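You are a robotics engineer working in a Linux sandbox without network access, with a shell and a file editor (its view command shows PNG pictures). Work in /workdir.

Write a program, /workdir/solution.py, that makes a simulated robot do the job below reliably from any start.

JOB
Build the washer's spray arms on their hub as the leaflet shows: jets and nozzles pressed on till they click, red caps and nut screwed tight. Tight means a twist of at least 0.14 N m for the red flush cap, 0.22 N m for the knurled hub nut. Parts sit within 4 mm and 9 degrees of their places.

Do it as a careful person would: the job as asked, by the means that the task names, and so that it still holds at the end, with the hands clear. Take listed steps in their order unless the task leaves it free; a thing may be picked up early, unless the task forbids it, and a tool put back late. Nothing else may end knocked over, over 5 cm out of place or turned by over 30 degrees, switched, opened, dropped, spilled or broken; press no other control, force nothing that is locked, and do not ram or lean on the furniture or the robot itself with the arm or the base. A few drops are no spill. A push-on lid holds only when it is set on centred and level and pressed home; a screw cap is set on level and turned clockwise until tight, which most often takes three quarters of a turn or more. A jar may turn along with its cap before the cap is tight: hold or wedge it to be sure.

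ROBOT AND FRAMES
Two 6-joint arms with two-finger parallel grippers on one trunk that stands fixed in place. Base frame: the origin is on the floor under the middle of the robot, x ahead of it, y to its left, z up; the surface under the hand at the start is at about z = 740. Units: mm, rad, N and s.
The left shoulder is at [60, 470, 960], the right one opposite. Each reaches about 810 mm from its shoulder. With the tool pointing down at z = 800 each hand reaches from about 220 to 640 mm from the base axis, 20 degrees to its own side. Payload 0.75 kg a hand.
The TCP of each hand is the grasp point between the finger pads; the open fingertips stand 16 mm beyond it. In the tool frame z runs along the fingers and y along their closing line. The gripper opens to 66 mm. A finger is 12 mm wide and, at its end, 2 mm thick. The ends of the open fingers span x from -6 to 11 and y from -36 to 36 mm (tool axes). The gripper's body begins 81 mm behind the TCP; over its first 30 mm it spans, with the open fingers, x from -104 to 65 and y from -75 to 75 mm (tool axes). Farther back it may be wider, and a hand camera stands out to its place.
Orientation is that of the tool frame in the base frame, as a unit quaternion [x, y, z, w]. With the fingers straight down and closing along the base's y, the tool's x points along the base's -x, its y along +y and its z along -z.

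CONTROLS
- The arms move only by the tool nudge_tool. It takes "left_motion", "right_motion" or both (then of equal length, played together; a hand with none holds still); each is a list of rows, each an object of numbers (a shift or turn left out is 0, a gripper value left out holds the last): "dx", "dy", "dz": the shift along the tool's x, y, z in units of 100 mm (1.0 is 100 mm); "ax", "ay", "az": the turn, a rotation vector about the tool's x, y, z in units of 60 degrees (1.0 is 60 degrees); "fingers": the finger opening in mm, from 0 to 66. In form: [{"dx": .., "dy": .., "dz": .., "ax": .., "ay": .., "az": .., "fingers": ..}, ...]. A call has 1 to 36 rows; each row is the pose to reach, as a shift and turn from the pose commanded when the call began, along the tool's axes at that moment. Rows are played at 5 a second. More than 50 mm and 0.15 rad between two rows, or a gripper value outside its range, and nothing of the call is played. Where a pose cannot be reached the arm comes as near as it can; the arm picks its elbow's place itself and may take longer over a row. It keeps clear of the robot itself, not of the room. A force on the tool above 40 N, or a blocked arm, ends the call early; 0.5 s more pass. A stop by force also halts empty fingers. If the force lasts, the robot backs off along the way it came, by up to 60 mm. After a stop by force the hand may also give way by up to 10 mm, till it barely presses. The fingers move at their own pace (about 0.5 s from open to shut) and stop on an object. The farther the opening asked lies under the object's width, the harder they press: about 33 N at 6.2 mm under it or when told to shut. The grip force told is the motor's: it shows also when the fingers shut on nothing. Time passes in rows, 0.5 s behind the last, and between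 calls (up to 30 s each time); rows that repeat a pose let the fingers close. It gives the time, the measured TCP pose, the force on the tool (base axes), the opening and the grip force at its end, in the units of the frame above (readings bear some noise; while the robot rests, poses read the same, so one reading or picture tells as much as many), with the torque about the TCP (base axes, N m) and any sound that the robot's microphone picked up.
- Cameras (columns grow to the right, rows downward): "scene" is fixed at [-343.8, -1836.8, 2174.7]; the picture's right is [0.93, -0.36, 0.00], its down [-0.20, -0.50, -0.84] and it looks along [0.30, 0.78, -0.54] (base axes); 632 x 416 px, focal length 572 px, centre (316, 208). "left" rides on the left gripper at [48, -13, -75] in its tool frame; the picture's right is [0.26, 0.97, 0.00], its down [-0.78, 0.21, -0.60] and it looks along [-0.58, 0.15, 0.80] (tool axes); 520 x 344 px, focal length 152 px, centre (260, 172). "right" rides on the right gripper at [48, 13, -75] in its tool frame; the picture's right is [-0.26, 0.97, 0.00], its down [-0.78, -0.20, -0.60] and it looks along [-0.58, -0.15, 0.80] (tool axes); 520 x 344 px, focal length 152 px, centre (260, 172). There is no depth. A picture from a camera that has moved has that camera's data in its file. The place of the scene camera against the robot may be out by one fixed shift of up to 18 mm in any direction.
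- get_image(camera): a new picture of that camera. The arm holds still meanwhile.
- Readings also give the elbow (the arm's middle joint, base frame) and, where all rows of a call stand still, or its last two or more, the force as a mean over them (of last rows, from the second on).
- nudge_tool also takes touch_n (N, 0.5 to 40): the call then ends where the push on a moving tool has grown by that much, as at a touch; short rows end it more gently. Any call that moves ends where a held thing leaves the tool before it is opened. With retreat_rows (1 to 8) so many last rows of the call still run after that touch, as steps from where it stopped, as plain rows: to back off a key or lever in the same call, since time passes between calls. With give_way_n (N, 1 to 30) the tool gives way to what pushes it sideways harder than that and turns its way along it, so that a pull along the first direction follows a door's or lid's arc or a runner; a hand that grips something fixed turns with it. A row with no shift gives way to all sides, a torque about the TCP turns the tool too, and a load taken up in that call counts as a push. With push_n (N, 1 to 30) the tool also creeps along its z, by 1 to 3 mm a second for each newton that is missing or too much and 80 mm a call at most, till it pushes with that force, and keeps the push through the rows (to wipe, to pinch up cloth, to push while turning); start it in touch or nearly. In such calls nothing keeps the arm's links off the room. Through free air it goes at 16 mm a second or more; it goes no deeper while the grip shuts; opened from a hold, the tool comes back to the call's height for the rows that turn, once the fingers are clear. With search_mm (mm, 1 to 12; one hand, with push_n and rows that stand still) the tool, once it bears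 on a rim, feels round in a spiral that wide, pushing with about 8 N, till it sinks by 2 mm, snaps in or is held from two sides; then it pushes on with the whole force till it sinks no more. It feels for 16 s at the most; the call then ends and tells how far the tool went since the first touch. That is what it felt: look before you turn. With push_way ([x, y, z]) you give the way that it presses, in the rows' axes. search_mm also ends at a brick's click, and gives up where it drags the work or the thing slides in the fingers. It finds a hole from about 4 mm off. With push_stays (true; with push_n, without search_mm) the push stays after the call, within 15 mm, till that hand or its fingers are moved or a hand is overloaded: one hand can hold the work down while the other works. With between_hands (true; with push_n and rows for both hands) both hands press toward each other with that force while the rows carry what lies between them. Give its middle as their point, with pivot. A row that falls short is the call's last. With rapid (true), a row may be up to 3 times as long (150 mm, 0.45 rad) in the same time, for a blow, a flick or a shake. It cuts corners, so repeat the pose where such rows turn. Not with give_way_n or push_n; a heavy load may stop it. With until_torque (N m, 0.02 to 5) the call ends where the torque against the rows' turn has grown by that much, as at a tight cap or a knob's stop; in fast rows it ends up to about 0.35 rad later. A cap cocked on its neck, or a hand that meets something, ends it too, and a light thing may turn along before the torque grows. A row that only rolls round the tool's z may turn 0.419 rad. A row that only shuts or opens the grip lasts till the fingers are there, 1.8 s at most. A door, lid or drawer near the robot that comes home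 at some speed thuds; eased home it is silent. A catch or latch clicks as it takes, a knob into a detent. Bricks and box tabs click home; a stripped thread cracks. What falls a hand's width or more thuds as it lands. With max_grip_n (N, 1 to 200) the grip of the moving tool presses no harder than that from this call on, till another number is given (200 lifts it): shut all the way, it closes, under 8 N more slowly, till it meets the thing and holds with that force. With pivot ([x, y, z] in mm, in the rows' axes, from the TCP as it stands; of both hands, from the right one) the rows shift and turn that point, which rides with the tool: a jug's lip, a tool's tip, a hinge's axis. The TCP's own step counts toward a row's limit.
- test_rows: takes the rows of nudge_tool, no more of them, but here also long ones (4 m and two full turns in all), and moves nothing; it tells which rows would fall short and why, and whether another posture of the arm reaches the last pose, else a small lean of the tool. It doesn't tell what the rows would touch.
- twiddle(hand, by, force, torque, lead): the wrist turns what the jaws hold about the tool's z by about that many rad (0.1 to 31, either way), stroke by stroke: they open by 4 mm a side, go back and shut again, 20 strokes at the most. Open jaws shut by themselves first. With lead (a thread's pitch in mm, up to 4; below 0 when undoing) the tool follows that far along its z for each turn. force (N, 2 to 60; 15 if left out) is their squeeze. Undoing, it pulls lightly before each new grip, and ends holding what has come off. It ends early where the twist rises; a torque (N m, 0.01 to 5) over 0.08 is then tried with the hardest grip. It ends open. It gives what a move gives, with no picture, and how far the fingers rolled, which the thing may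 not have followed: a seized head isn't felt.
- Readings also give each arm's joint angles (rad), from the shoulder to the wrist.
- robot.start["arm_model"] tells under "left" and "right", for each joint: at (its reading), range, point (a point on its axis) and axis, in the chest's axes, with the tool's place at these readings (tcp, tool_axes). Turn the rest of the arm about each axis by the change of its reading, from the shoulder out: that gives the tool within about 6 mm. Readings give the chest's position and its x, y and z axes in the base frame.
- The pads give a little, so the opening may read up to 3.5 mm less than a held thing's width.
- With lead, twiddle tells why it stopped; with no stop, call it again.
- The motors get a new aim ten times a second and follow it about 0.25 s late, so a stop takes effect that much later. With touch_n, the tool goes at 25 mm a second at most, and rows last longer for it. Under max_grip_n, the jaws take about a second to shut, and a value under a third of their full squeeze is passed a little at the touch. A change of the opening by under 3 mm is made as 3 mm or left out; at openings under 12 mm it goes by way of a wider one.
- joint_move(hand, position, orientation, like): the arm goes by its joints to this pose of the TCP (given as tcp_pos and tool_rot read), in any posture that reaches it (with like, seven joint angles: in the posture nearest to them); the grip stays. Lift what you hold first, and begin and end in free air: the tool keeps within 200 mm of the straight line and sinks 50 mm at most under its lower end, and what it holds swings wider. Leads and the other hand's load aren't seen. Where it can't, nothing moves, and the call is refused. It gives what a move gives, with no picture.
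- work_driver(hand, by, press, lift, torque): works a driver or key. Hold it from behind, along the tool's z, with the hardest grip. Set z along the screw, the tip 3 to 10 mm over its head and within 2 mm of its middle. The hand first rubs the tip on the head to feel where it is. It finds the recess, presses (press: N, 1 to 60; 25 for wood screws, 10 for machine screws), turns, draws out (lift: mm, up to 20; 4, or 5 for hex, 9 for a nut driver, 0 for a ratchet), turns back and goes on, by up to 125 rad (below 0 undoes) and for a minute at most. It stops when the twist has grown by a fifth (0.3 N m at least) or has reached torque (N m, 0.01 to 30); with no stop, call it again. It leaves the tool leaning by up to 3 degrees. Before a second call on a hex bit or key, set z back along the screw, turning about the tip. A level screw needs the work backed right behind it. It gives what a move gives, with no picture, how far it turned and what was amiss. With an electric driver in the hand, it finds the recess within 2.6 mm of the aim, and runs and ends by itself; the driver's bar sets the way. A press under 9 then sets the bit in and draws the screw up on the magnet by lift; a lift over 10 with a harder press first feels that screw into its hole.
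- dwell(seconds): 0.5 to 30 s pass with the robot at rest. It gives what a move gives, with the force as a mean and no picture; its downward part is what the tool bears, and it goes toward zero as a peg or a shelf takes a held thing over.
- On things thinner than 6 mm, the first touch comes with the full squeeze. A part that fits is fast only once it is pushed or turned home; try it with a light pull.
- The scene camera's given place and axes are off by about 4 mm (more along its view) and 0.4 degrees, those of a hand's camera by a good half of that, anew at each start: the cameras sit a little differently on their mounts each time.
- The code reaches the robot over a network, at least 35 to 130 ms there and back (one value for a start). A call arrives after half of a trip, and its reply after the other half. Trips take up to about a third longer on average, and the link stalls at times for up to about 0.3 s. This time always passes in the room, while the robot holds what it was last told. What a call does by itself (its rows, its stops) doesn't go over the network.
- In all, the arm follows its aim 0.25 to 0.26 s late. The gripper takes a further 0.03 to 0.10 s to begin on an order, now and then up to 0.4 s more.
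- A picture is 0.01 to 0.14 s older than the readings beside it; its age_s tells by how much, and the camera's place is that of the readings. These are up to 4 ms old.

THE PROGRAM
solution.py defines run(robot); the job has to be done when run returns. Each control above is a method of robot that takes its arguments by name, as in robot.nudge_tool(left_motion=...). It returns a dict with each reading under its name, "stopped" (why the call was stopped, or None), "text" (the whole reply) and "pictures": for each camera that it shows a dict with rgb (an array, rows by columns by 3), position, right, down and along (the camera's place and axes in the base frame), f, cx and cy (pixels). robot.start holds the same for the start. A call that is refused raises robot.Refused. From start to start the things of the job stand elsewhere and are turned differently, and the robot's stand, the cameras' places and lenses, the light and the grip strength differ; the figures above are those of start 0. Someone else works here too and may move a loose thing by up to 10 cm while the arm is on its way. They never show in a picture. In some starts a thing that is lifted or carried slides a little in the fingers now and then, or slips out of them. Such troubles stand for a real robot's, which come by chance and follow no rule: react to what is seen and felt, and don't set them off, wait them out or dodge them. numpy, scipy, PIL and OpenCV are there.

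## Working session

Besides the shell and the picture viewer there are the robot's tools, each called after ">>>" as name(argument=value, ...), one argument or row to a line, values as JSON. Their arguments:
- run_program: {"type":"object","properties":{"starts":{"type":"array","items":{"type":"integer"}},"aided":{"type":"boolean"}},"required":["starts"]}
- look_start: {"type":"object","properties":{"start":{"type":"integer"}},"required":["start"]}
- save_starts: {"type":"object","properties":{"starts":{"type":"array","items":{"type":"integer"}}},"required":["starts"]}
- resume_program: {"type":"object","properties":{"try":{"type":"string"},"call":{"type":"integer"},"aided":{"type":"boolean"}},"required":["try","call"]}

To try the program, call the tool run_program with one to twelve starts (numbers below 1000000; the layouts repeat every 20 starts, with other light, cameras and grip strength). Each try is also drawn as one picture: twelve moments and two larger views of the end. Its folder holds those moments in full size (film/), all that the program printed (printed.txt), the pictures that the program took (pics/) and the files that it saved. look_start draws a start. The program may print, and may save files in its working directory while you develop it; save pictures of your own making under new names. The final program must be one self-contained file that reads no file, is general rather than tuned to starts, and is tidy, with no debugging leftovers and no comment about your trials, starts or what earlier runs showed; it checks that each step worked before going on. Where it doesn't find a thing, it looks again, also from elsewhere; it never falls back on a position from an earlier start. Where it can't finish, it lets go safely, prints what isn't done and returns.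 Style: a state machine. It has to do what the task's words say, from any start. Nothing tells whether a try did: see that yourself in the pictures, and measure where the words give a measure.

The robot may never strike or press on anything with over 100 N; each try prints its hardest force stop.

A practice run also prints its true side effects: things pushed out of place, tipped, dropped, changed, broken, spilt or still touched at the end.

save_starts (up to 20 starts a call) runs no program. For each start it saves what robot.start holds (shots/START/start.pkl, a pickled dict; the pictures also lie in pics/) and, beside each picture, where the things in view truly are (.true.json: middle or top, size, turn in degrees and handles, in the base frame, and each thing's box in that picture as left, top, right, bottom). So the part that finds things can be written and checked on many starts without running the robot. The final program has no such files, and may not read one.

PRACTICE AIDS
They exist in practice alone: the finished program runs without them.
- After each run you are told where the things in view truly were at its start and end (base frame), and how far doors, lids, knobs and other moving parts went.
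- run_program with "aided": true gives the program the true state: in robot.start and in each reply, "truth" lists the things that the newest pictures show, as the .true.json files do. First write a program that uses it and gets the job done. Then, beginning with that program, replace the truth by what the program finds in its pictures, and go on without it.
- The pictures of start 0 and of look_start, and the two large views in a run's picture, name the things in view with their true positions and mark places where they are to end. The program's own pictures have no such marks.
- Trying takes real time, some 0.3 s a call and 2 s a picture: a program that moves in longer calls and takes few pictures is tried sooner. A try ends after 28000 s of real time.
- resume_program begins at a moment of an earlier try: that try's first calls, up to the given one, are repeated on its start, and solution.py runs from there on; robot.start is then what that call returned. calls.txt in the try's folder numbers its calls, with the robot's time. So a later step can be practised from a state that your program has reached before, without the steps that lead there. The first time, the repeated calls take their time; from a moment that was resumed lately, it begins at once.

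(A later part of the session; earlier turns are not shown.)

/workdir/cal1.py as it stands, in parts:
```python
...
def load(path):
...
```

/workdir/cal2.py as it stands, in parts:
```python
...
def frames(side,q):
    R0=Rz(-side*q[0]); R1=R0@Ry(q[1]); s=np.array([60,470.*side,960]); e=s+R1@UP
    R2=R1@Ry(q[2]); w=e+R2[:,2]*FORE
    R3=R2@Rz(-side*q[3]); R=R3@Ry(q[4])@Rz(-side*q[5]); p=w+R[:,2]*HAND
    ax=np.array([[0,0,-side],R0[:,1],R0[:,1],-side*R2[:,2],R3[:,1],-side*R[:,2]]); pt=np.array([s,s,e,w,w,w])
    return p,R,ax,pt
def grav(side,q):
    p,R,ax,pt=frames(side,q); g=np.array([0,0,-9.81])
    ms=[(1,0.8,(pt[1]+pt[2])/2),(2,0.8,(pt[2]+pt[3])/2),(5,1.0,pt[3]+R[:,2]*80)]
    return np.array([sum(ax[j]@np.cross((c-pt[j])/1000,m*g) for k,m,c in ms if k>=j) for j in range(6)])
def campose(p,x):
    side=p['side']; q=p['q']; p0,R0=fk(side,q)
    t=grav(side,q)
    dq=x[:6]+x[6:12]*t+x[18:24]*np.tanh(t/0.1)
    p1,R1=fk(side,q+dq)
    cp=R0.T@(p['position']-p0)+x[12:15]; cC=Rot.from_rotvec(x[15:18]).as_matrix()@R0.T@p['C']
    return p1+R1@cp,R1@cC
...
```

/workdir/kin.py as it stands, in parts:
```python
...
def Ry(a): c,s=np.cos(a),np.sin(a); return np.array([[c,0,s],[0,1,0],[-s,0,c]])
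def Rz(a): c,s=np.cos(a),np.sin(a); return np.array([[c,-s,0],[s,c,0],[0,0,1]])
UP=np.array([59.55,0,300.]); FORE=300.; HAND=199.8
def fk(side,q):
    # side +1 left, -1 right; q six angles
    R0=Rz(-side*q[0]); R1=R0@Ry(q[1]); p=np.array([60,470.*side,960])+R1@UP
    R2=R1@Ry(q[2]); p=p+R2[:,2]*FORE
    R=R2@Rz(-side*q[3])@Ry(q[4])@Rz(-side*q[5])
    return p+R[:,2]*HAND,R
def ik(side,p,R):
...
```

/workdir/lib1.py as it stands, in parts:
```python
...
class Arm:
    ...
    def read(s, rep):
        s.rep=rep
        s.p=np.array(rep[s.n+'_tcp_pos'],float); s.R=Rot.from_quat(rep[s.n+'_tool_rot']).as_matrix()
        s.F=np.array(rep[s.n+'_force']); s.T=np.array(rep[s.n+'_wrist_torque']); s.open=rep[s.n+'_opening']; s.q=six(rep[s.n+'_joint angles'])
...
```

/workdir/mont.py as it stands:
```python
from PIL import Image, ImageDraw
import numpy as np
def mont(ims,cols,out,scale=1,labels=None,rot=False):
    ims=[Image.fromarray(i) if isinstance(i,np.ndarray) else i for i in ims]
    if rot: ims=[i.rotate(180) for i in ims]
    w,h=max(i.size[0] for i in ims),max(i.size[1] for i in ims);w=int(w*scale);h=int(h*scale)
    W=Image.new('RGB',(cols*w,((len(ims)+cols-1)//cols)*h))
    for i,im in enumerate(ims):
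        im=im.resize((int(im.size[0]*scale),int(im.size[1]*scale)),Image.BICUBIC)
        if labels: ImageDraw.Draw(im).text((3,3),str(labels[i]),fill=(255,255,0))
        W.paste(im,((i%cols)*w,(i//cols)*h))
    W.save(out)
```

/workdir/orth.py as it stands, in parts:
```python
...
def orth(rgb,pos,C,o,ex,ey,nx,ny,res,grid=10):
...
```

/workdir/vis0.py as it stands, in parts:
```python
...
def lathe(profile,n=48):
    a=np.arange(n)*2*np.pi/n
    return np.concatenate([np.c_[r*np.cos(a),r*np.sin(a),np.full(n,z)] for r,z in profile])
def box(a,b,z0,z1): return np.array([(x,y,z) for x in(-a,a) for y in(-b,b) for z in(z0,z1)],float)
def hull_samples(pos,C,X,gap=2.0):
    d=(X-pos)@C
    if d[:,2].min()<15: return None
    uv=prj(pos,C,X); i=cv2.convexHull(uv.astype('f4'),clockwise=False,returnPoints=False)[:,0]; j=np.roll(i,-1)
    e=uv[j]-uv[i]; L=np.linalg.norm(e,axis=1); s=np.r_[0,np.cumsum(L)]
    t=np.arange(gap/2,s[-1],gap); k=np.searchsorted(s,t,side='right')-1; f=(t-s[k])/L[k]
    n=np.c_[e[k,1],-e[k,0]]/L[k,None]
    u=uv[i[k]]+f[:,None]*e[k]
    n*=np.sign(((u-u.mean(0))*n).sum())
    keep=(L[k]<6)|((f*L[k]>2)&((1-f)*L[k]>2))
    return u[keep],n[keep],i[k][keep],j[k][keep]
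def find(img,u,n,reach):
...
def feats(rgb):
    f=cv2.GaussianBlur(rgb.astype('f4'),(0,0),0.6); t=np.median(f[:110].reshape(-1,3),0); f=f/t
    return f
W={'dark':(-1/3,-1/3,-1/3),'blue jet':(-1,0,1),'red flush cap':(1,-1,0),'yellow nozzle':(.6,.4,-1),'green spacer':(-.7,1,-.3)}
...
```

View /workdir/v/a.png

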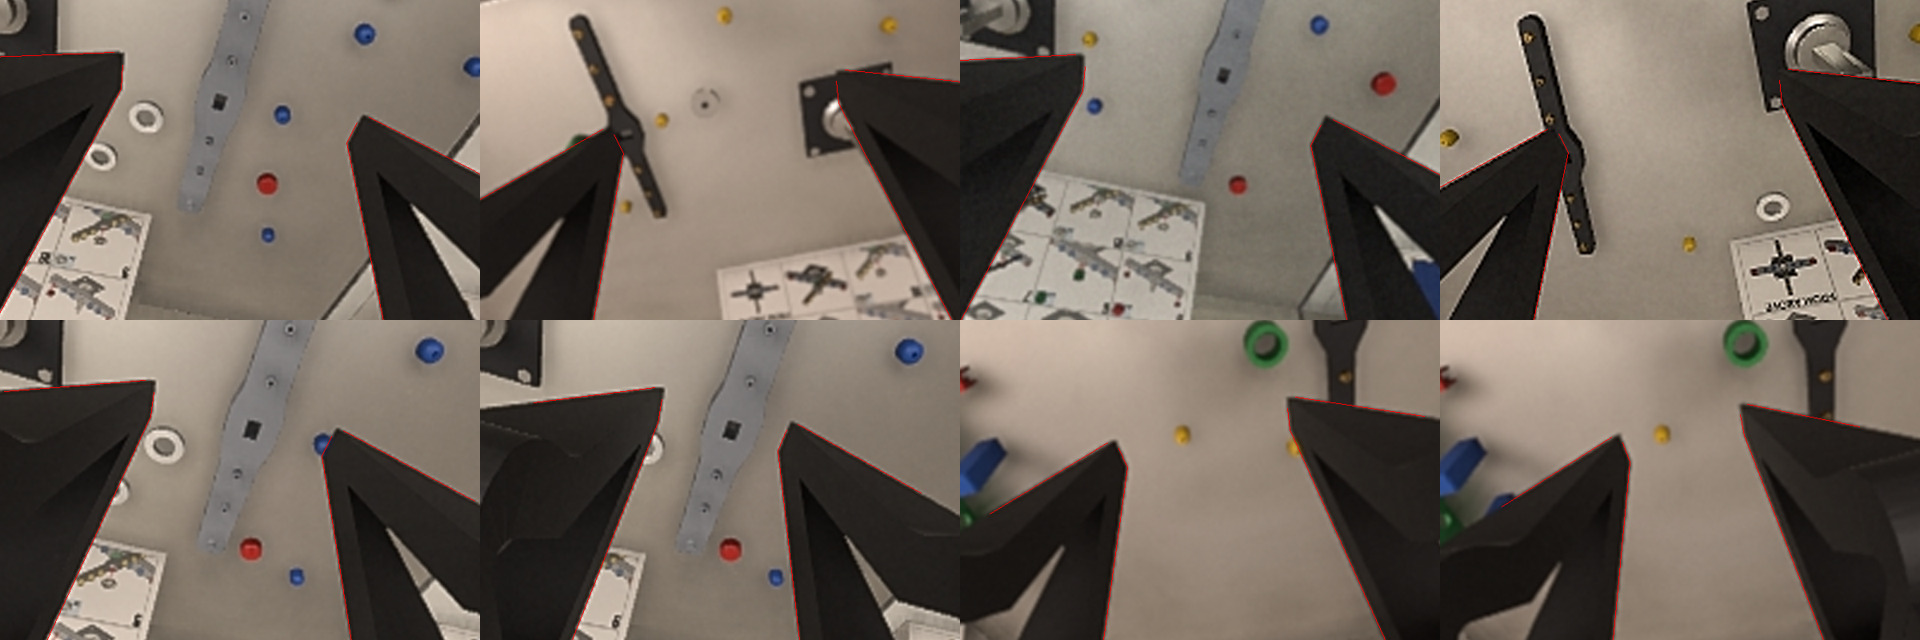

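```bash
cd /workdir; cat > ba.py <<'E'
from vis0 import *
import sys
MOUNT=pickle.load(open('v/mounts.pkl','rb'))
def mount(side):
    al=np.array([-.578,.1535*side,.8015]); ri=np.array([.257*side,.9665,0]); ri/=np.linalg.norm(ri); al-=ri*(al@ri); al/=np.linalg.norm(al)
    return np.array([48.2,-12.1*side,-74.6]),np.array([ri,np.cross(al,ri),al]).T
def motorq(p):
    pos,C=mount(p['side']); R=p['C']@C.T; t=p['position']-R@pos
    q=p['q'].copy()
    # refine q so that fk matches the camera's data
    def r(q):
        a,B=fk(p['side'],q); return np.r_[a+B@pos-p['position'],Rot.from_matrix(B@R.T).as_rotvec()*300,(q-p['q'])*50]
    return least_squares(r,q).x
def fmask(p,m):
    pos,C=mount(p['side']); M=np.zeros((344,520),'u1')
    for sg in(-1,1):
        for body in([(8.6,2.4,16),(8.6,0,16),(-1,0,16),(21,28,-44),(21,0,-44),(-26,5,-55),(-26,28,-55)],[(x,y,z) for x,z in((19,-38),(26,-45),(29,-52),(24,-62),(-20,-62)) for y in(0,26)]):
            X=np.array(body,float); X[:,1]=sg*(X[:,1]+p['open']/2)
            u=prj(pos+m,C,X); cv2.fillConvexPoly(M,cv2.convexHull(np.round(u-.5).astype('i4')),1)
    M[250:]=1
    return cv2.dilate(M,np.ones((9,9)))
def shapes(g):
    return {'plate':box(g[0],g[0],0,g[1]),
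     'blue jet':lathe([(g[2],0),(g[2],g[3]),(g[2]*g[4],15.5),(g[5],18)]),
     'yellow nozzle':lathe([(g[6],0),(g[6],g[7]),(g[8],17)]),
     'red flush cap':lathe([(g[9],0),(g[9],g[10]),(g[9]-1,16)]),
     'green spacer':lathe([(g[11],0),(g[11],26)])}
G0=np.array([55,6,9.4,12,0.78,3.5,7.8,12,4,14,15,17.])
def cam(p,x,e=0):
    t=p['tau']; dq=x[:6]+x[6:12]*t+e
    a,R=fk(p['side'],p['qm']+dq); pos,C=mount(p['side'])
    return a+R@(pos+p['m']+x[12:15]),R@Rot.from_rotvec(x[15:18]).as_matrix()@C
def run(s,hub,extra=(),free_e=0):
    P=pickle.load(open(f'v/cal{s}b.pkl','rb'))
    T={(t['name'],tuple(t['centre'])):t for p in P for t in p['truth'] if t['name'] in W}
    objs=[['plate',np.array([*hub,0.])]]+[[n,np.array([c[0],c[1],0.])] for n,c in T]
    X={}
    for side in(1,-1):
        c=[p for p in P if p['side']==side][0]['cal']; X[side]=np.r_[c[:12],c[12:15]-MOUNT[(s,side)],c[15:18]]
    for p in P:
        p['qm']=motorq(p); p['tau']=grav(p['side'],p['q']); p['m']=MOUNT[(s,p['side'])]; p['f']=feats(p['rgb']); p['mask']=fmask(p,p['m']); p['e']=np.zeros(6)
    g=G0.copy(); sig=np.r_[[0.04]*6,[1e-6,.004,.004,.02,.02,1e-6],[.3]*3,[.003]*3]
    def place(o,S): return S[o[0]]@Rz(o[1][2]).T+[o[1][0],o[1][1],740]
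    for it,reach in enumerate((6,4,3,2,2,1.5)):
        S=shapes(g)
        for p in P:
            pos,C=cam(p,X[p['side']],p['e']); p['o']=[]
            for oi,o in enumerate(objs):
                h=hull_samples(pos,C,place(o,S),2.5)
                if h is None: continue
                u,n,_,_=h; ok=(u[:,0]>4)&(u[:,0]<516)&(u[:,1]>4)&(u[:,1]<340); u,n=u[ok],n[ok]
                if len(u)<6: continue
                ok=p['mask'][u[:,1].astype(int),u[:,0].astype(int)]==0; u,n=u[ok],n[ok]
                if len(u)<6: continue
                off,st=find(p['f']@np.array(W['dark' if oi==0 else o[0]],'f4'),u,n,reach if oi==0 else min(reach,3)); ok=st>(0.25 if oi==0 else 0.12)
                if ok.mean()>0.6: p['o'].append((oi,n[ok],((u+off[:,None]*n)*n).sum(1)[ok]))
        def pres(p,x,e,S,ob):
            pos,C=cam(p,x,e)
            return np.concatenate([(prj(pos,C,place(ob[oi],S))@n.T).max(0)-d for oi,n,d in p['o']]+[np.zeros(0)])
        no=len(objs); N=36+12+3*no+6*len(P); H=np.zeros((N,N)); b=np.zeros(N); allr=[]
        Sg=[shapes(g+1e-3*np.eye(12)[k]) for k in range(12)]
        for pi,p in enumerate(P):
            x=X[p['side']]; r=pres(p,x,p['e'],S,objs); p['r']=r
            if not len(r): continue
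            J=np.zeros((len(r),N)); o0=0 if p['side']==1 else 18
            for k in range(18): J[:,o0+k]=(pres(p,x+1e-5*np.eye(18)[k],p['e'],S,objs)-r)/1e-5
            for k in range(12): J[:,36+k]=(pres(p,x,p['e'],Sg[k],objs)-r)/1e-3
            idx=np.concatenate([[oi]*len(d) for oi,n,d in p['o']]).astype(int)
            for k in range(3):
                J[np.arange(len(r)),48+3*idx+k]=(pres(p,x,p['e'],S,[[o[0],o[1]+1e-4*np.eye(3)[k]] for o in objs])-r)/1e-4
            J[:,48+3*no+6*pi:][:,:6]=J[:,o0:o0+6]
            w=1/(1+(r/(reach/3))**2)/0.4**2; H+=J.T@(J*w[:,None]); b+=J.T@(w*r); allr.append(r)
        cur=np.r_[X[1],X[-1],g-G0,np.concatenate([o[1]*[0,0,1] for o in objs]),np.concatenate([p['e'] for p in P])]
        sg=np.r_[sig,sig,[1 if it>1 else 1e-3]*12,[5,5,.02],[5,5,1e-5]*(no-1),[free_e+1e-6]*(6*len(P))]
        d=-np.linalg.solve(H+np.diag(1/sg**2),b+cur/sg**2)
        X[1]=X[1]+d[:18]; X[-1]=X[-1]+d[18:36]; g=g+d[36:48]
        for i,o in enumerate(objs): o[1]=o[1]+d[48+3*i:51+3*i]
        for i,p in enumerate(P): p['e']=p['e']+d[48+3*no+6*i:][:6]
    r=np.concatenate(allr); print(s,'n',len(r),'med',np.median(abs(r)).round(3),'g',g,'hub',objs[0][1]*[1,1,57.3])
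    for sd in(1,-1): print('  off',np.degrees(X[sd][:6]),'comp',X[sd][7:11]*1e3,'m',X[sd][12:15],np.degrees(X[sd][15:]))
    print('  parts-truth',np.array([o[1][:2]-c[:2] for o,(n,c) in zip(objs[1:],T)]).T)
    return P,X,objs,g
if __name__=='__main__':
    for s,hub in((0,(457,109)),(9,(470,15)),(15,(520,15))):
        for fe in(0,0.004):
            P,X,objs,g=run(s,hub,free_e=fe)
        E=np.array([p['e'] for p in P if len(p['r'])>150]); print('  e std mrad',E.std(0)*1e3,len(E))
        for p in P: p.pop('f')
        pickle.dump((P,X,objs,g),open(f'v/ba{s}.pkl','wb'))
E
time python3 ba.py
```

```text
0 n 3314 med 0.233 g [54.4   6.67  8.41 12.8   0.84  1.9   7.13 11.59  3.37 12.81 14.43 16.12] hub [462.01 100.66  -1.56]
  off [-0.48  0.02 -0.06  0.92 -0.97  2.75] comp [-0.42  0.12  1.77  0.24] m [-0.4   1.41  0.9 ] [0.3  0.12 0.46]
  off [-0.23 -0.08  0.02  1.43 -1.95 -1.49] comp [ 0.15 -0.24 -3.36  0.64] m [ 0.04 -0.65 -0.72] [0.   0.18 0.21]
  parts-truth [[ 5.63  2.47  3.57  4.54  2.75  3.5   3.85  5.2   5.3   4.6   4.4   6.15  6.52]
 [ 1.45 -0.31  0.95  3.11  0.28 -0.25  2.04  1.17  0.57  0.38  0.83  0.59  0.31]]
0 n 5332 med 0.257 g [54.92  6.07  8.62 12.55  0.81  1.45  7.19 11.85  3.38 13.   14.18 16.21] hub [470.54 107.48   1.55]
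  off [-1.08 -1.83  1.38  0.64 -0.77  2.36] comp [ 1.01  0.59 -5.74  1.69] m [-0.08  0.52  0.34] [ 0.76 -0.24  0.2 ]
  off [ 0.2  -0.72  0.87  1.46 -1.81 -1.17] comp [ 0.72 -3.31 -5.25  1.32] m [-0.18 -0.07  0.16] [0.02 0.24 0.  ]
  parts-truth [[ 3.16 -5.45 -1.64  0.84 -4.32 -4.09 -0.46  1.98  0.42 -1.19 -0.96  4.34  4.71]
 [ 4.91 12.38 11.51 14.84 10.83  9.78 13.14  5.17  4.79  6.53  7.46  4.74  3.78]]
  e std mrad [4.74 1.78 3.09 3.91 3.13 4.33] 10
9 n 6718 med 0.258 g [54.37  6.39  8.13 12.86  0.81  2.52  7.39 11.5   3.58 12.4  14.2  16.34] hub [465.87   4.28   1.54]
  off [-0.3   0.08  0.35 -1.25  1.89 -0.73] comp [-0.33  0.18 -3.89 -3.01] m [-0.55 -1.53 -1.54] [-0.18  0.16 -1.99]
  off [ 1.01  0.21 -0.11 -0.88 -0.15  1.76] comp [-0.33  0.29 -0.63 -0.6 ] m [-0.29 -0.43  0.93] [-0.11 -0.04  0.21]
  parts-truth [[-1.87 -4.62 -3.42 -3.65 -6.94 -8.27 -2.46 -2.71 -4.29 -0.26 -4.68 -5.68 -0.48]
 [ 4.48  3.64  5.41  5.12  6.04  6.05  3.32  2.81  1.99  3.92  6.12  4.48  6.81]]
9 n 4705 med 0.257 g [53.86  5.11  8.2  12.84  0.8   2.48  7.33 11.77  3.61 12.55 14.24 16.39] hub [467.68   8.27   4.14]
  off [-0.76 -1.8   1.25 -1.55  2.31  0.16] comp [ 2.22 -2.55 -1.25 -0.53] m [-0.   -0.31 -0.15] [-0.02  0.22 -0.8 ]
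  off [ 1.24  0.09  0.74 -0.85 -0.12  2.18] comp [ 0.55 -5.53  0.91 -3.51] m [-0.12 -0.17  0.12] [-0.    0.05  0.09]
  parts-truth [[-0.73 -4.04 -1.8  -1.92 -4.06 -6.34 -1.83 -2.59 -4.26  0.28 -2.41 -4.43  0.91]
 [ 7.63  7.79  8.99  8.96 13.01 13.36  6.76  6.41  5.73  6.67 10.35  9.06  9.18]]
  e std mrad [1.49 0.72 1.47 1.22 1.27 1.13] 4
15 n 5975 med 0.318 g [54.07  6.12  8.17 12.82  0.78  1.99  6.7  12.29  2.86 12.18 14.36 15.82] hub [523.74   5.73   2.28]
  off [ 0.92  0.33 -0.16 -4.13 -0.04 -1.21] comp [-0.17  0.15 -2.89 -0.17] m [-1.05 -1.28 -0.27] [-0.11  0.39 -1.51]
  off [ 0.64 -0.05  0.08 -0.21 -2.76  0.19] comp [ 0.14  0.02 -3.24 -1.67] m [ 0.02 -0.01 -0.49] [ 0.37  0.22 -0.04]
  parts-truth [[ 6.27 -0.77  2.56  0.85  1.94  0.36  4.81  4.08  3.64  4.59  4.83  4.62  2.99]
 [ 4.62  6.5   6.34  6.46  5.48  4.42  3.46  4.03  5.85  5.11  5.25  5.03  6.37]]
15 n 4082 med 0.239 g [53.62  4.93  8.17 12.75  0.8   1.48  6.72 11.95  2.99 12.25 14.26 15.73] hub [526.85   9.99   5.18]
  off [ 0.56 -0.37  0.42 -4.43  0.07  0.39] comp [ 0.74 -1.74 -2.92  2.32] m [-0.02  0.31  0.03] [0.01 0.34 0.16]
  off [ 0.92 -0.16  0.72 -0.39 -2.5   0.47] comp [ 1.26 -6.39  0.19  4.32] m [-0.19 -0.06  0.04] [0.33 0.34 0.04]
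  parts-truth [[ 7.95  2.31  4.11  2.29  3.03  1.27  6.34  5.53  5.87  6.52  6.83  6.55  4.93]
 [ 7.41 13.61 10.67 11.82  9.27 10.49  7.28  7.82  9.4   8.24  8.54  8.42 10.34]]
  e std mrad [0. 0. 0. 0. 0. 0.] 1
real	0m56.966s
user	0m56.786s
sys	0m0.793s
```

```bash
cd /workdir; python3 - <<'E'
from ba import *
from orth import orth
ims=[]
for s in (0,9,15):
    P=pickle.load(open(f'v/cal{s}b.pkl','rb')); n=0
    for p in P:
        pos,C=campose(p,p['cal']); c=np.array([480,{0:100,9:0,15:0}[s],746.])
        u=prj(pos,C,c)
        if ((c-pos)@C)[2]>50 and 60<u[0]<460 and 20<u[1]<110 and n<6:
            ims.append(orth(p['rgb'],pos,C,c,[0,-1,0],[1,0,0],100,100,0.66,50)); n+=1
    ims+= [ims[-1]*0]*(6-n)
mont(ims,6,'v/a.png')
E
```

```text
(no output)
```

View /workdir/v/a.png

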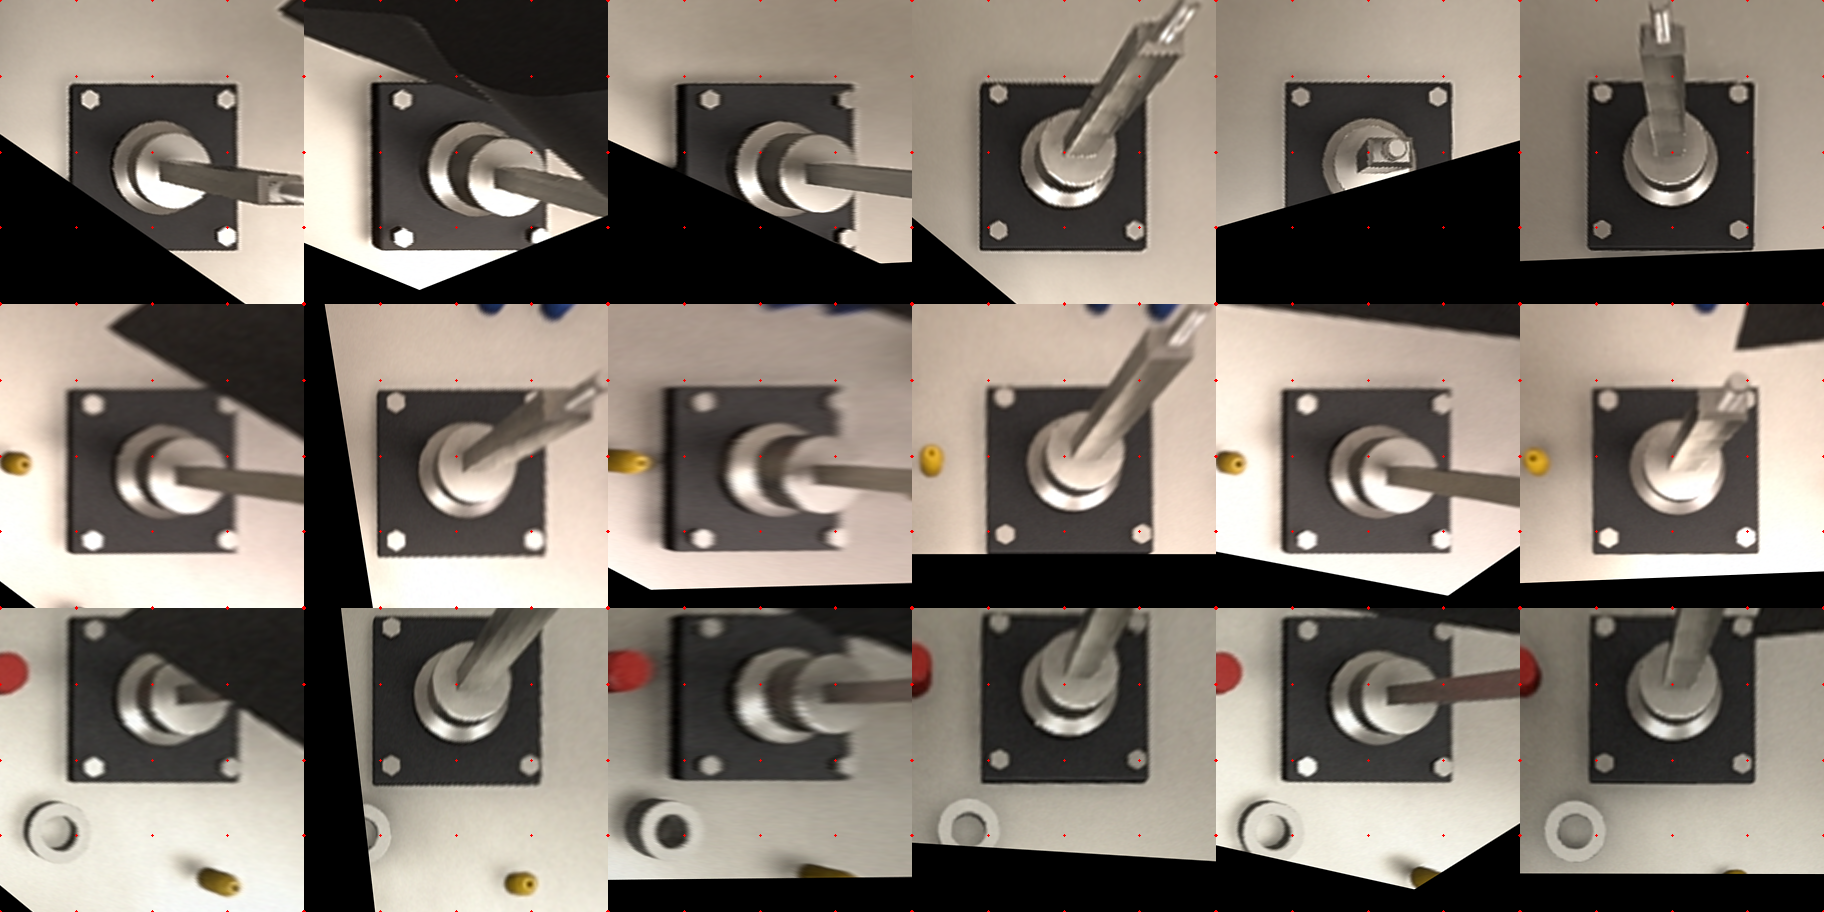

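```bash
cd /workdir; sed -i 's/for s,hub in((0,(457,109)),(9,(470,15)),(15,(520,15))):/for s,hub in((0,(470,100)),(9,(470,-5)),(15,(520,-5))):/; s/G0=np.array(\[55,6,/G0=np.array([55,8,/; s/for it,reach in enumerate((6,4,3,2,2,1.5))/for it,reach in enumerate((4,3,3,2,2,2,1.5))/' ba.py; time python3 ba.py
```

```text
0 n 5600 med 0.245 g [54.06  5.97  8.43 12.97  0.84  1.37  7.18 11.23  3.21 12.8  14.33 16.05] hub [476.27  99.81   0.28]
  off [-0.42  0.45 -0.31  0.84 -0.99  3.  ] comp [-0.79 -0.13 -0.12  2.02] m [-0.35  1.56  0.49] [0.28 0.07 0.71]
  off [-0.38  0.13 -0.26  1.42 -1.85 -1.75] comp [-0.    0.46 -4.83 -3.5 ] m [ 0.44 -0.88 -0.99] [-0.07  0.1   0.42]
  parts-truth [[ 6.23  4.51  5.22  6.5   4.52  5.3   5.63  6.03  6.3   5.85  5.66  6.83  6.94]
 [ 0.21 -0.38  0.27  2.52 -0.13 -0.73  1.42  0.07 -0.35 -0.55 -0.09 -0.79 -0.93]]
0 n 5552 med 0.257 g [54.62  5.9   8.6  12.61  0.8   1.54  7.21 11.68  3.31 12.93 14.26 16.25] hub [473.88 103.02   2.38]
  off [-0.81 -0.96  1.27  0.77 -0.95  2.39] comp [  0.58  -2.88 -38.53   2.37] m [-0.11  0.59  0.16] [0.61 0.07 0.19]
  off [-0.38 -0.92  0.63  1.35 -1.71 -1.45] comp [  0.97  -1.77 -13.59  -4.43] m [-0.18 -0.02  0.01] [-0.19  0.25 -0.02]
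  parts-truth [[ 5.13 -1.15  1.73  4.15 -0.39  0.14  2.82  4.27  3.09  1.99  2.16  6.52  6.63]
 [ 0.32  6.51  6.16  9.05  5.73  4.87  7.65  0.82  0.83  2.33  3.05 -0.23 -1.28]]
  e std mrad [3.1  0.98 1.97 4.12 2.93 3.42] 10
9 n 6679 med 0.272 g [54.24  6.38  8.12 12.96  0.81  2.47  7.38 11.53  3.53 12.4  14.14 16.34] hub [466.35   3.71   1.54]
  off [-0.3   0.29  0.26 -1.24  1.88 -0.1 ] comp [-0.56  0.01 -6.1  -2.24] m [-0.48 -1.11 -1.87] [-0.19  0.17 -1.33]
  off [ 0.96  0.28 -0.17 -0.9  -0.11  1.65] comp [-0.4   0.37 -1.1  -1.49] m [-0.2  -0.6   0.79] [-0.14 -0.06  0.32]
  parts-truth [[-1.51 -4.18 -2.96 -3.18 -6.31 -7.63 -2.09 -2.33 -3.91 -0.08 -4.11 -5.16 -0.27]
 [ 3.87  3.17  4.75  4.51  5.7   5.75  2.77  2.36  1.54  3.3   5.53  3.98  6.12]]
9 n 5099 med 0.263 g [53.23  6.    8.29 12.87  0.8   2.54  7.39 11.72  3.74 12.64 14.13 16.5 ] hub [470.31   2.17   4.86]
  off [-0.44 -0.87  0.54 -1.6   2.69 -0.02] comp [ 2.31 -6.67 -8.44 -0.34] m [-0.24 -0.58 -0.24] [-0.01  0.39 -0.9 ]
  off [ 0.5  -0.49  1.11 -1.1  -0.02  2.01] comp [ 0.82 -4.88  6.08 -5.59] m [-0.   -0.13  0.15] [-0.28 -0.07  0.11]
  parts-truth [[ 1.61 -1.02  1.4   1.55  1.53 -0.77  0.46 -0.74 -2.1   1.48  1.65 -0.72  3.38]
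 [ 0.44  2.74  1.95  2.04  7.04  7.83  0.43  0.99  0.85 -1.3   3.49  3.17  0.35]]
  e std mrad [2.3  0.87 2.13 1.97 1.88 1.15] 8
15 n 5994 med 0.287 g [53.88  5.8   8.16 12.79  0.78  1.69  6.71 12.19  2.76 12.19 14.3  15.82] hub [524.18   5.28   0.68]
  off [ 0.93  0.42 -0.15 -4.15 -0.11  0.81] comp [-0.27 -0.03 -4.21  0.92] m [-1.04  0.41 -0.47] [-0.14  0.46  0.47]
  off [ 0.58  0.18 -0.14 -0.21 -2.69 -0.03] comp [-0.08  0.41 -3.63 -3.65] m [ 0.16 -0.15 -0.76] [0.3  0.17 0.13]
  parts-truth [[ 6.59 -0.11  3.    1.34  2.4   0.83  5.19  4.48  4.    4.98  5.25  5.03  3.43]
 [ 4.21  6.42  6.    6.25  5.11  4.2   3.24  3.75  5.44  4.73  4.84  4.6   5.98]]
15 n 4755 med 0.272 g [53.41  6.35  8.21 12.76  0.81  1.65  6.78 11.97  2.96 12.3  14.27 15.93] hub [528.2    4.74   4.19]
  off [ 0.77  0.26  0.09 -4.43  0.1   0.29] comp [  0.63  -4.48 -16.78   4.6 ] m [ 0.05  0.3  -0.18] [-0.01  0.45  0.14]
  off [ 0.39 -0.85  1.08 -0.68 -2.26  0.37] comp [ 1.8  -6.45 14.21  2.25] m [-0.04 -0.16  0.08] [0.09 0.21 0.07]
  parts-truth [[9.06 7.55 7.42 6.27 5.59 5.6  7.64 7.42 8.84 8.27 8.75 8.64 7.95]
 [0.56 9.62 6.62 7.96 5.63 6.75 2.27 3.31 3.72 2.13 2.77 2.87 5.99]]
  e std mrad [2.49 1.19 2.57 2.86 2.23 3.61] 8
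real	0m50.499s
user	1m2.468s
sys	0m0.659s
```

```bash
cd /workdir; python3 - <<'E'
s=open('vis0.py').read()
s=s.replace("return u[keep],n[keep],i[k][keep],j[k][keep]","return u[keep],n[keep],np.c_[i[k],j[k]][keep],f[keep]")
open('vis0.py','w').write(s)
s=open('ba.py').read()
s=s.replace("u,n,_,_=h; ok=(u[:,0]>4)&(u[:,0]<516)&(u[:,1]>4)&(u[:,1]<340); u,n=u[ok],n[ok]","u,n,ij,f=h; ok=(u[:,0]>4)&(u[:,0]<516)&(u[:,1]>4)&(u[:,1]<340); u,n,ij,f=u[ok],n[ok],ij[ok],f[ok]")
s=s.replace("==0; u,n=u[ok],n[ok]","==0; u,n,ij,f=u[ok],n[ok],ij[ok],f[ok]")
s=s.replace("p['o'].append((oi,n[ok],((u+off[:,None]*n)*n).sum(1)[ok]))","p['o'].append((oi,(n[ok],ij[ok],f[ok,None]),((u+off[:,None]*n)*n).sum(1)[ok]))")
s=s.replace("[(prj(pos,C,place(ob[oi],S))@n.T).max(0)-d for oi,n,d in p['o']]","[edge(prj(pos,C,place(ob[oi],S)),*n)-d for oi,n,d in p['o']]")
s=s.replace("def run(","def edge(u,n,ij,f): return ((u[ij[:,0]]*(1-f)+u[ij[:,1]]*f)*n).sum(1)\ndef run(")
open('ba.py','w').write(s)
E
time python3 ba.py
```

```text
0 n 5614 med 0.179 g [54.55  5.94  8.43 13.1   0.83  1.9   7.24 10.81  2.74 12.77 14.44 16.05] hub [475.72 100.64   0.13]
  off [-0.46  0.28 -0.22  0.86 -0.97  2.03] comp [-0.57  0.02  1.13  2.41] m [-0.41  0.96  0.82] [ 0.3   0.05 -0.24]
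  off [-0.31  0.09 -0.13  1.44 -1.9  -1.53] comp [ 0.03 -0.01 -4.21 -1.42] m [ 0.38 -0.66 -0.9 ] [-0.02  0.12  0.22]
  parts-truth [[ 5.9   3.7   4.5   5.37  3.76  4.57  4.7   5.69  5.88  5.33  5.16  6.64  6.83]
 [ 0.94 -0.12  0.73  2.82  0.24 -0.44  1.81  0.89  0.45  0.22  0.71  0.13 -0.12]]
0 n 5622 med 0.105 g [54.77  5.69  8.53 12.68  0.79  1.84  7.21 11.39  2.86 12.8  14.31 16.15] hub [473.95 101.83   0.35]
  off [-0.75 -0.2   0.36  1.17 -0.88  1.98] comp [ 0.07 -1.18  0.46 -1.26] m [-0.02  0.35 -0.02] [ 0.3  0.1 -0.1]
  off [-0.33 -0.31 -0.02  1.37 -1.85 -1.57] comp [ 0.11  0.53 -1.5  -0.43] m [ 0.04 -0.21 -0.04] [-0.16  0.2   0.06]
  parts-truth [[ 5.53 -0.55  1.57  1.5   0.2   0.89  1.46  4.69  3.93  2.77  2.79  6.49  6.89]
 [ 0.84  1.78  2.61  4.45  2.1   1.24  3.56  0.88  0.28  0.91  1.7   0.37 -0.26]]
  e std mrad [0.96 1.98 1.06 1.55 1.06 1.44] 12
9 n 6709 med 0.224 g [54.56  6.29  8.12 12.8   0.81  2.6   7.39 11.38  3.28 12.37 14.26 16.3 ] hub [465.83   3.93   0.63]
  off [-0.3   0.08  0.37 -1.23  1.89  1.24] comp [-0.38  0.   -3.   -2.17] m [-0.2   0.06 -1.32] [-0.2   0.19 -0.01]
  off [ 1.    0.26 -0.2  -0.88 -0.14  1.82] comp [-0.29  0.63 -1.58 -1.73] m [-0.05 -0.45  0.71] [-0.1  -0.1   0.13]
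  parts-truth [[-1.99 -4.67 -3.51 -3.69 -6.91 -8.27 -2.52 -2.72 -4.32 -0.29 -4.68 -5.68 -0.68]
 [ 4.34  3.42  5.2   4.92  5.93  5.91  3.15  2.68  1.84  3.85  5.91  4.23  6.8 ]]
9 n 6729 med 0.17 g [54.89  6.13  8.26 12.54  0.79  2.25  7.39 11.44  3.39 12.5  14.29 16.39] hub [466.58   6.35   0.82]
  off [-0.68 -1.6   1.55 -1.34  2.4   1.15] comp [ 2.17 -4.29  6.75  2.55] m [ 0.08 -0.16 -0.24] [-0.12  0.02  0.03]
  off [ 1.06  0.22 -0.05 -0.93 -0.01  1.89] comp [ 0.19 -1.66 -4.81 -8.95] m [-0.03 -0.16 -0.02] [-0.14 -0.01  0.05]
  parts-truth [[-0.64 -4.55 -1.98 -2.32 -5.99 -8.08 -1.7  -2.63 -4.63  1.24 -3.31 -5.17  1.54]
 [ 6.14  5.9   7.68  7.62 11.43 11.4   4.92  4.33  3.58  5.08  8.99  7.19  8.29]]
  e std mrad [2.08 1.01 1.6  1.51 1.22 2.04] 24
15 n 6026 med 0.212 g [54.38  5.85  8.15 12.76  0.77  1.92  6.77 11.8   2.29 12.17 14.37 15.84] hub [523.87   6.02   0.44]
  off [ 0.91  0.43 -0.16 -4.15 -0.07  0.38] comp [-0.23  0.01 -3.2   0.31] m [-1.01  0.04 -0.39] [-0.14  0.43  0.05]
  off [ 0.64  0.23 -0.16 -0.2  -2.72  0.12] comp [-0.13  0.42 -4.28 -4.03] m [ 0.01  0.04 -0.87] [ 0.33  0.19 -0.01]
  parts-truth [[ 6.63 -0.8   2.71  0.95  2.17  0.45  5.08  4.29  3.87  4.94  5.17  4.93  3.09]
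 [ 4.84  6.61  6.46  6.55  5.49  4.44  3.83  4.4   6.29  5.49  5.62  5.4   6.61]]
15 n 6019 med 0.141 g [54.53  5.76  8.18 12.72  0.79  1.91  6.81 11.42  2.3  12.23 14.28 15.87] hub [524.46   7.6    0.58]
  off [ 0.87 -0.26  0.61 -4.41  0.05  0.59] comp [ 0.72 -2.53  3.47  3.12] m [-0.21  0.   -0.02] [-0.14  0.26  0.01]
  off [ 0.75 -0.3   0.59 -0.39 -2.68  0.3 ] comp [ 0.9  -3.51 -3.81  2.43] m [-0.2   0.04 -0.04] [ 0.24  0.3  -0.02]
  parts-truth [[ 7.2   0.02  2.76  0.66  1.91 -0.35  5.61  4.64  5.07  5.93  6.18  5.86  3.58]
 [ 5.47 11.    8.55  9.31  7.    7.66  5.11  5.88  7.85  6.36  6.72  6.62  8.47]]
  e std mrad [1.23 1.18 1.11 1.19 1.3  1.7 ] 19
real	0m46.175s
user	1m3.852s
sys	0m0.588s
```

```bash
cd /workdir; cat > ba2.py <<'E'
from ba import *
import ba
# linearised per-picture information, with parts fixed near the truth; compare error models
def prepare(s):
    P,X,objs,g=pickle.load(open(f'v/ba{s}.pkl','rb')); S=shapes(g); no=len(objs)
    T=list({(t['name'],tuple(t['centre'])):t for p in P for t in p['truth'] if t['name'] in W})
    place=lambda o:S[o[0]]@Rz(o[1][2]).T+[o[1][0],o[1][1],740]
    out=[]
    for p in P:
        if sum(len(d) for _,_,d in p['o'])<40: continue
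        pos,C=cam(p,X[p['side']],p['e'])
        def f(v,ob=objs): return np.concatenate([edge(prj(pos+v[:3],Rot.from_rotvec(v[3:]).as_matrix()@C,place(ob[oi])),*n)-d for oi,n,d in p['o']])
        r=f(np.zeros(6)); J=np.zeros((len(r),6+3*no)); idx=np.concatenate([[oi]*len(d) for oi,n,d in p['o']]).astype(int)
        for k in range(6): J[:,k]=(f(1e-5*np.eye(6)[k])-r)/1e-5
        for k in range(3): J[np.arange(len(r)),6+3*idx+k]=(f(np.zeros(6),[[o[0],o[1]+1e-4*np.eye(3)[k]] for o in objs])-r)/1e-4
        w=np.sqrt(1/(1+(r/.5)**2))/0.5
        Q,Rr=np.linalg.qr(J*w[:,None]); out.append(dict(p=p,pos=pos,C=C,A=Rr,b=Q.T@(r*w)))
    d0=np.array([[0,0,-objs[0][1][2]]]+[[c[0]-o[1][0],c[1]-o[1][1],0] for o,(n,c) in zip(objs[1:],T)])
    return out,d0,objs
def model(p,x):
    side=p['side']; t=p['tau']; qc=ik(side,p['cp'],p['cR']); dirn=np.tanh((qc-p['qm']+[0,.019,.008,0,0,0])/0.003)
    q=p['qm']+x[:6]+x[6:12]*t+x[18:24]*np.tanh(t/0.05)+x[24:30]*dirn+x[39:45]*(p['qm']-[.6,.3,1.6,0,.9,0])
    R0=Rot.from_rotvec([x[33],x[34],0]).as_matrix()@Rz(-side*q[0]); R1=R0@Ry(q[1]); a=np.array([60,470.*side,960])+x[30:33]+R1@(UP*(1+x[35]/300))
    R2=R1@Ry(q[2]); a=a+R2[:,2]*(FORE+x[36]); R=R2@Rz(-side*q[3])@Ry(q[4])@Rz(-side*q[5]); a=a+R[:,2]*(HAND+x[37])
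    pos,C=mount(side)
    return a+R@(pos+p['m']+x[12:15]),R@Rot.from_rotvec(x[15:18]).as_matrix()@C
base=np.full(45,1e-7); base[:6]=.04; base[12:15]=.3; base[15:18]=.004
def var(**k):
    s=base.copy()
    if k.get('comp'): s[7:11]=[.004,.004,.02,.02]
    if k.get('play'): s[21:23]=.005
    if k.get('dirn'): s[24:30]=.005
    if k.get('sh'): s[30:33]=5
    if k.get('tilt'): s[33:35]=.01
    if k.get('len'): s[35:38]=3
    if k.get('gain'): s[39:45]=.02
    return s
for s in(0,9,15):
    D,d0,objs=prepare(s); no=len(objs)
    for name in('','comp','comp sh','comp sh tilt','comp sh len','comp sh dirn','comp sh play','comp sh gain','comp sh tilt len dirn play gain'):
        sg=var(**{k:1 for k in name.split()}); so=np.array([[20,20,1e-5]]+[[.35,.35,1e-5]]*(no-1))
        def res(z):
            X={1:z[:45]*sg,-1:z[45:90]*sg}; o=(z[90:].reshape(-1,3)*so+d0).ravel(); rr=[]
            for d in D:
                pos,C=model(d['p'],X[d['p']['side']]); v=np.r_[pos-d['pos'],Rot.from_matrix(C@d['C'].T).as_rotvec(),o]; rr.append(d['A']@v+d['b'])
            return np.concatenate(rr+[z])
        z=np.zeros(90+3*no); act=np.where(np.r_[sg,sg,so.ravel()]>2e-5)[0]
        for it in range(2):
            r=res(z); J=np.array([(res(z+1e-3*np.eye(len(z))[k])-r)/1e-3 for k in act]).T; z[act]-=np.linalg.lstsq(J,r,rcond=None)[0]
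        print(s,name,round((res(z)**2).sum()),'hub',objs[0][1][:2]+z[90:92]*20)
        if name=='comp sh' or len(name)>20:
            for x in(z[:45]*sg,z[45:90]*sg): print('    off',np.degrees(x[:6]),'comp',x[7:11]*1e3,'sh',x[30:33],*(['play',x[21:23]*1e3,'dirn',x[24:30]*1e3,'tilt',x[33:35]*1e3,'len',x[35:38],'gain',x[39:45]*1e3] if len(name)>20 else []))
E
time python3 ba2.py
```

```text
0  3146 hub [473.25 100.11]
0 comp 2855 hub [473.    99.94]
0 comp sh 1298 hub [470.31  99.95]
    off [-0.31  0.16 -0.1   0.87 -0.95  1.96] comp [-0.58 -0.53 -2.    0.47] sh [-4.78  0.84 -1.57]
    off [-0.45  0.23 -0.09  1.45 -2.   -1.54] comp [-0.1  -0.29 -3.97  1.  ] sh [-7.17 -0.45  1.3 ]
0 comp sh tilt 907 hub [470.41 100.14]
0 comp sh len 1265 hub [470.33  99.84]
0 comp sh dirn 1225 hub [470.3   99.96]
0 comp sh play 1273 hub [470.32  99.93]
0 comp sh gain 1197 hub [470.38  99.84]
0 comp sh tilt len dirn play gain 791 hub [470.45 100.11]
    off [-0.2  -0.73  0.33  0.83 -0.84  2.11] comp [ -0.2   -0.43 -12.81  -3.51] sh [-1.3   1.48 -0.43] play [0.82 0.11] dirn [ 0.08  0.12 -0.03  0.51 -0.1  -0.38] tilt [-0.53 11.73] len [0.77 0.8  0.42] gain [ 0.78 -1.2  -2.99 -4.79 -2.28  0.79]
    off [-0.43  0.16 -0.49  1.45 -1.89 -1.48] comp [  0.15   1.01 -10.88   2.32] sh [-6.2  -0.52  1.32] play [1.18 1.12] dirn [-0.21 -1.98 -0.19  0.45  0.58 -0.19] tilt [0.67 0.79] len [-1.11 -0.19 -0.55] gain [ 1.42  6.03  6.65 -3.76  3.87 -1.58]
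9  4711 hub [467.48   1.87]
9 comp 3750 hub [468.18   1.05]
9 comp sh 1713 hub [469.9   -0.13]
    off [ 0.33  0.67  0.29 -1.24  1.76  1.25] comp [-0.9  -0.32  1.1   2.42] sh [8.44 1.18 4.  ]
    off [ 0.32  0.37 -0.18 -0.88 -0.17  1.72] comp [-0.48  0.46 -0.28 -1.47] sh [-1.84  0.38  0.61]
9 comp sh tilt 1666 hub [469.89  -0.11]
9 comp sh len 1487 hub [469.85  -0.19]
9 comp sh dirn 1605 hub [469.92  -0.15]
9 comp sh play 1699 hub [469.9   -0.13]
9 comp sh gain 1504 hub [469.88  -0.14]
9 comp sh tilt len dirn play gain 1346 hub [469.9  -0.2]
    off [ 0.34  0.27 -0.15 -1.3   1.77  1.21] comp [-0.47  2.25 14.59 -1.73] sh [7.4  2.28 5.86] play [-0.17  0.59] dirn [-0.11 -0.19 -0.03  0.65 -0.46  0.03] tilt [1.17 2.36] len [0.86 1.73 0.81] gain [ 0.15  5.71  4.76  5.35  1.78 -0.27]
    off [ 0.33 -0.15 -0.13 -0.87 -0.09  1.79] comp [ 1.49 -0.86 -7.12 -3.77] sh [-1.19  0.64  0.53] play [0.36 0.43] dirn [-0.19 -0.75 -0.24  0.23 -0.24 -0.05] tilt [ 1.33 -2.21] len [-0.85 -1.69  0.93] gain [ 3.53 -7.88  4.44 -2.45  0.33  0.18]
15  3572 hub [521.6    2.66]
15 comp 3023 hub [521.6    1.97]
15 comp sh 1296 hub [520.28   0.28]
    off [ 1.33  0.79 -0.15 -4.14 -0.11  0.45] comp [-0.46 -0.59  0.98  3.11] sh [-0.44 -2.07  2.62]
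    off [ 0.09  0.62 -0.18 -0.19 -2.87  0.18] comp [-0.4   0.21  0.32  0.48] sh [-8.5  -2.19  3.34]
15 comp sh tilt 1117 hub [520.25   0.17]
15 comp sh len 1202 hub [520.3    0.08]
15 comp sh dirn 1223 hub [520.28   0.25]
15 comp sh play 1258 hub [520.28   0.27]
15 comp sh gain 1196 hub [520.33   0.18]
15 comp sh tilt len dirn play gain 909 hub [520.32  -0.04]
    off [ 1.23 -0.04  0.11 -4.13  0.01  0.18] comp [ 1.13 -1.21 -7.71 -2.59] sh [-2.74 -3.   -0.68] play [ 0.28 -0.02] dirn [-0.05 -0.02  0.1   0.4  -0.04  0.8 ] tilt [ 3.22 -5.46] len [ 1.18  1.37 -0.61] gain [ 0.39 -6.06  0.15 -2.03  0.25 -0.43]
    off [ 0.07  0.18 -0.25 -0.17 -2.88  0.06] comp [ 0.42 -0.69  4.63  9.36] sh [-6.02  0.12  3.58] play [-0.23  0.96] dirn [ 0.39  4.13  0.08 -0.52  0.14  0.24] tilt [-1.24 -2.17] len [-2.37 -3.83  0.7 ] gain [ 6.37  2.79  9.6   0.67  6.28 -0.28]
real	0m54.089s
user	0m50.649s
sys	0m0.384s
```

```bash
cd /workdir; cat > servo.py <<'E'
from ba import *
def tau(side,q,F,T):
    p,R,ax,pt=frames(side,q); return np.array([ax[j]@(T+np.cross((p-pt[j])/1000,F)) for j in range(6)])
L=pickle.load(open('runs/005_start0/log.pkl','rb'))
E=np.array([l['q']-ik(1,l['cp'],l['cR']) for l in L]); T=np.array([tau(1,l['q'],l['F'],l['T']) for l in L])
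print('g',grav(1,L[0]['q']))
for j in range(6):
    k=np.polyfit(E[:,j],T[:,j],1); print(j,'kp',k[0].round(1),'sag',(-k[1]/k[0]*1e3).round(1),'res',(T[:,j]-np.polyval(k,E[:,j])).std().round(3),'range',T[:,j].min().round(2),T[:,j].max().round(2))
for s in(0,9,15):
    P=pickle.load(open(f'v/ba{s}.pkl','rb'))[0]
    if s==0: print(np.array([(p['qm'][:3]/(2*np.pi/4096))%1 for p in P[:16]]).T)
    for side in(1,-1):
        Q=[p for p in P if p['side']==side]
        E=np.array([p['qm']-ik(side,p['cp'],p['cR']) for p in Q]); T=np.array([tau(side,p['q'],p['F'],p['T']) for p in Q]); G=np.array([p['tau'] for p in Q])
        o=''
        for j in range(6):
            A=np.c_[T[:,j],G[:,j]] if j in(1,2,3,4) else T[:,j:j+1]; k=np.linalg.lstsq(A,E[:,j],rcond=None)[0]
            o+=f' | {np.round(k*1e3,1)} r{(E[:,j]-A@k).std()*1e3:.1f} t{np.percentile(abs(T[:,j]),80):.2f}'
        print(s,side,o)
E
python3 servo.py
```

```text
g [ 0.    7.38  4.22  0.02  0.4  -0.  ]
0 kp 44.9 sag -1.6 res 0.31 range -0.84 0.82
1 kp 75.4 sag 16.3 res 0.485 range -1.48 1.5
2 kp 167.6 sag 7.0 res 0.753 range -1.75 2.35
3 kp 8.4 sag 0.9 res 0.079 range -0.23 0.18
4 kp 62.7 sag 5.6 res 0.399 range -0.88 1.09
5 kp 3.8 sag 2.2 res 0.048 range -0.14 0.15
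[[0.96 0.18 0.61 0.61 0.19 0.21 0.94 0.79 0.49 0.61 0.09 0.52 0.21 0.46 0.85 0.88]
 [0.66 0.08 0.12 0.57 0.08 0.8  0.08 0.92 0.71 0.84 0.2  0.07 0.63 0.24 0.08 0.79]
 [0.17 0.39 0.8  0.15 0.41 0.6  0.33 0.37 0.87 0.51 0.85 0.22 0.87 0.04 0.03 0.17]]
0 1  | [4.2] r3.4 t0.47 | [6.5 2.2] r7.8 t1.45 | [2.4 1.9] r4.6 t2.02 | [-0.8 33. ] r3.8 t0.23 | [-0.3 19.2] r3.2 t1.45 | [99.3] r4.8 t0.06
0 -1  | [8.1] r2.9 t0.37 | [1. 1.] r2.4 t1.32 | [3.  1.6] r3.3 t1.85 | [ 1.2 38.5] r3.3 t0.19 | [ 0.6 25.1] r3.5 t0.83 | [156.] r4.6 t0.06
9 1  | [1.2] r2.8 t0.35 | [11.2  2.9] r8.7 t1.45 | [3.5 2. ] r4.7 t1.58 | [ 9.8 44.4] r2.7 t0.19 | [-1.4  9.2] r3.6 t1.07 | [137.7] r4.2 t0.04
9 -1  | [-1.8] r3.6 t0.37 | [-0.9  1. ] r3.6 t1.18 | [5.3 1.5] r4.4 t1.74 | [ 0.2 30.9] r3.3 t0.20 | [-2.2 23.6] r3.7 t1.19 | [104.1] r4.9 t0.07
15 1  | [1.1] r3.0 t0.35 | [8.9 2.8] r8.1 t1.47 | [2.5 0.8] r4.2 t1.73 | [-4.5 29.8] r3.3 t0.18 | [-1.6 16.7] r3.9 t1.20 | [137.2] r4.3 t0.06
15 -1  | [6.9] r2.9 t0.32 | [0.4 0.8] r3.3 t1.39 | [4.3 2.1] r4.5 t1.41 | [ 7.3 24.6] r3.4 t0.20 | [-2. 22.] r3.6 t1.36 | [87.3] r4.0 t0.07
```

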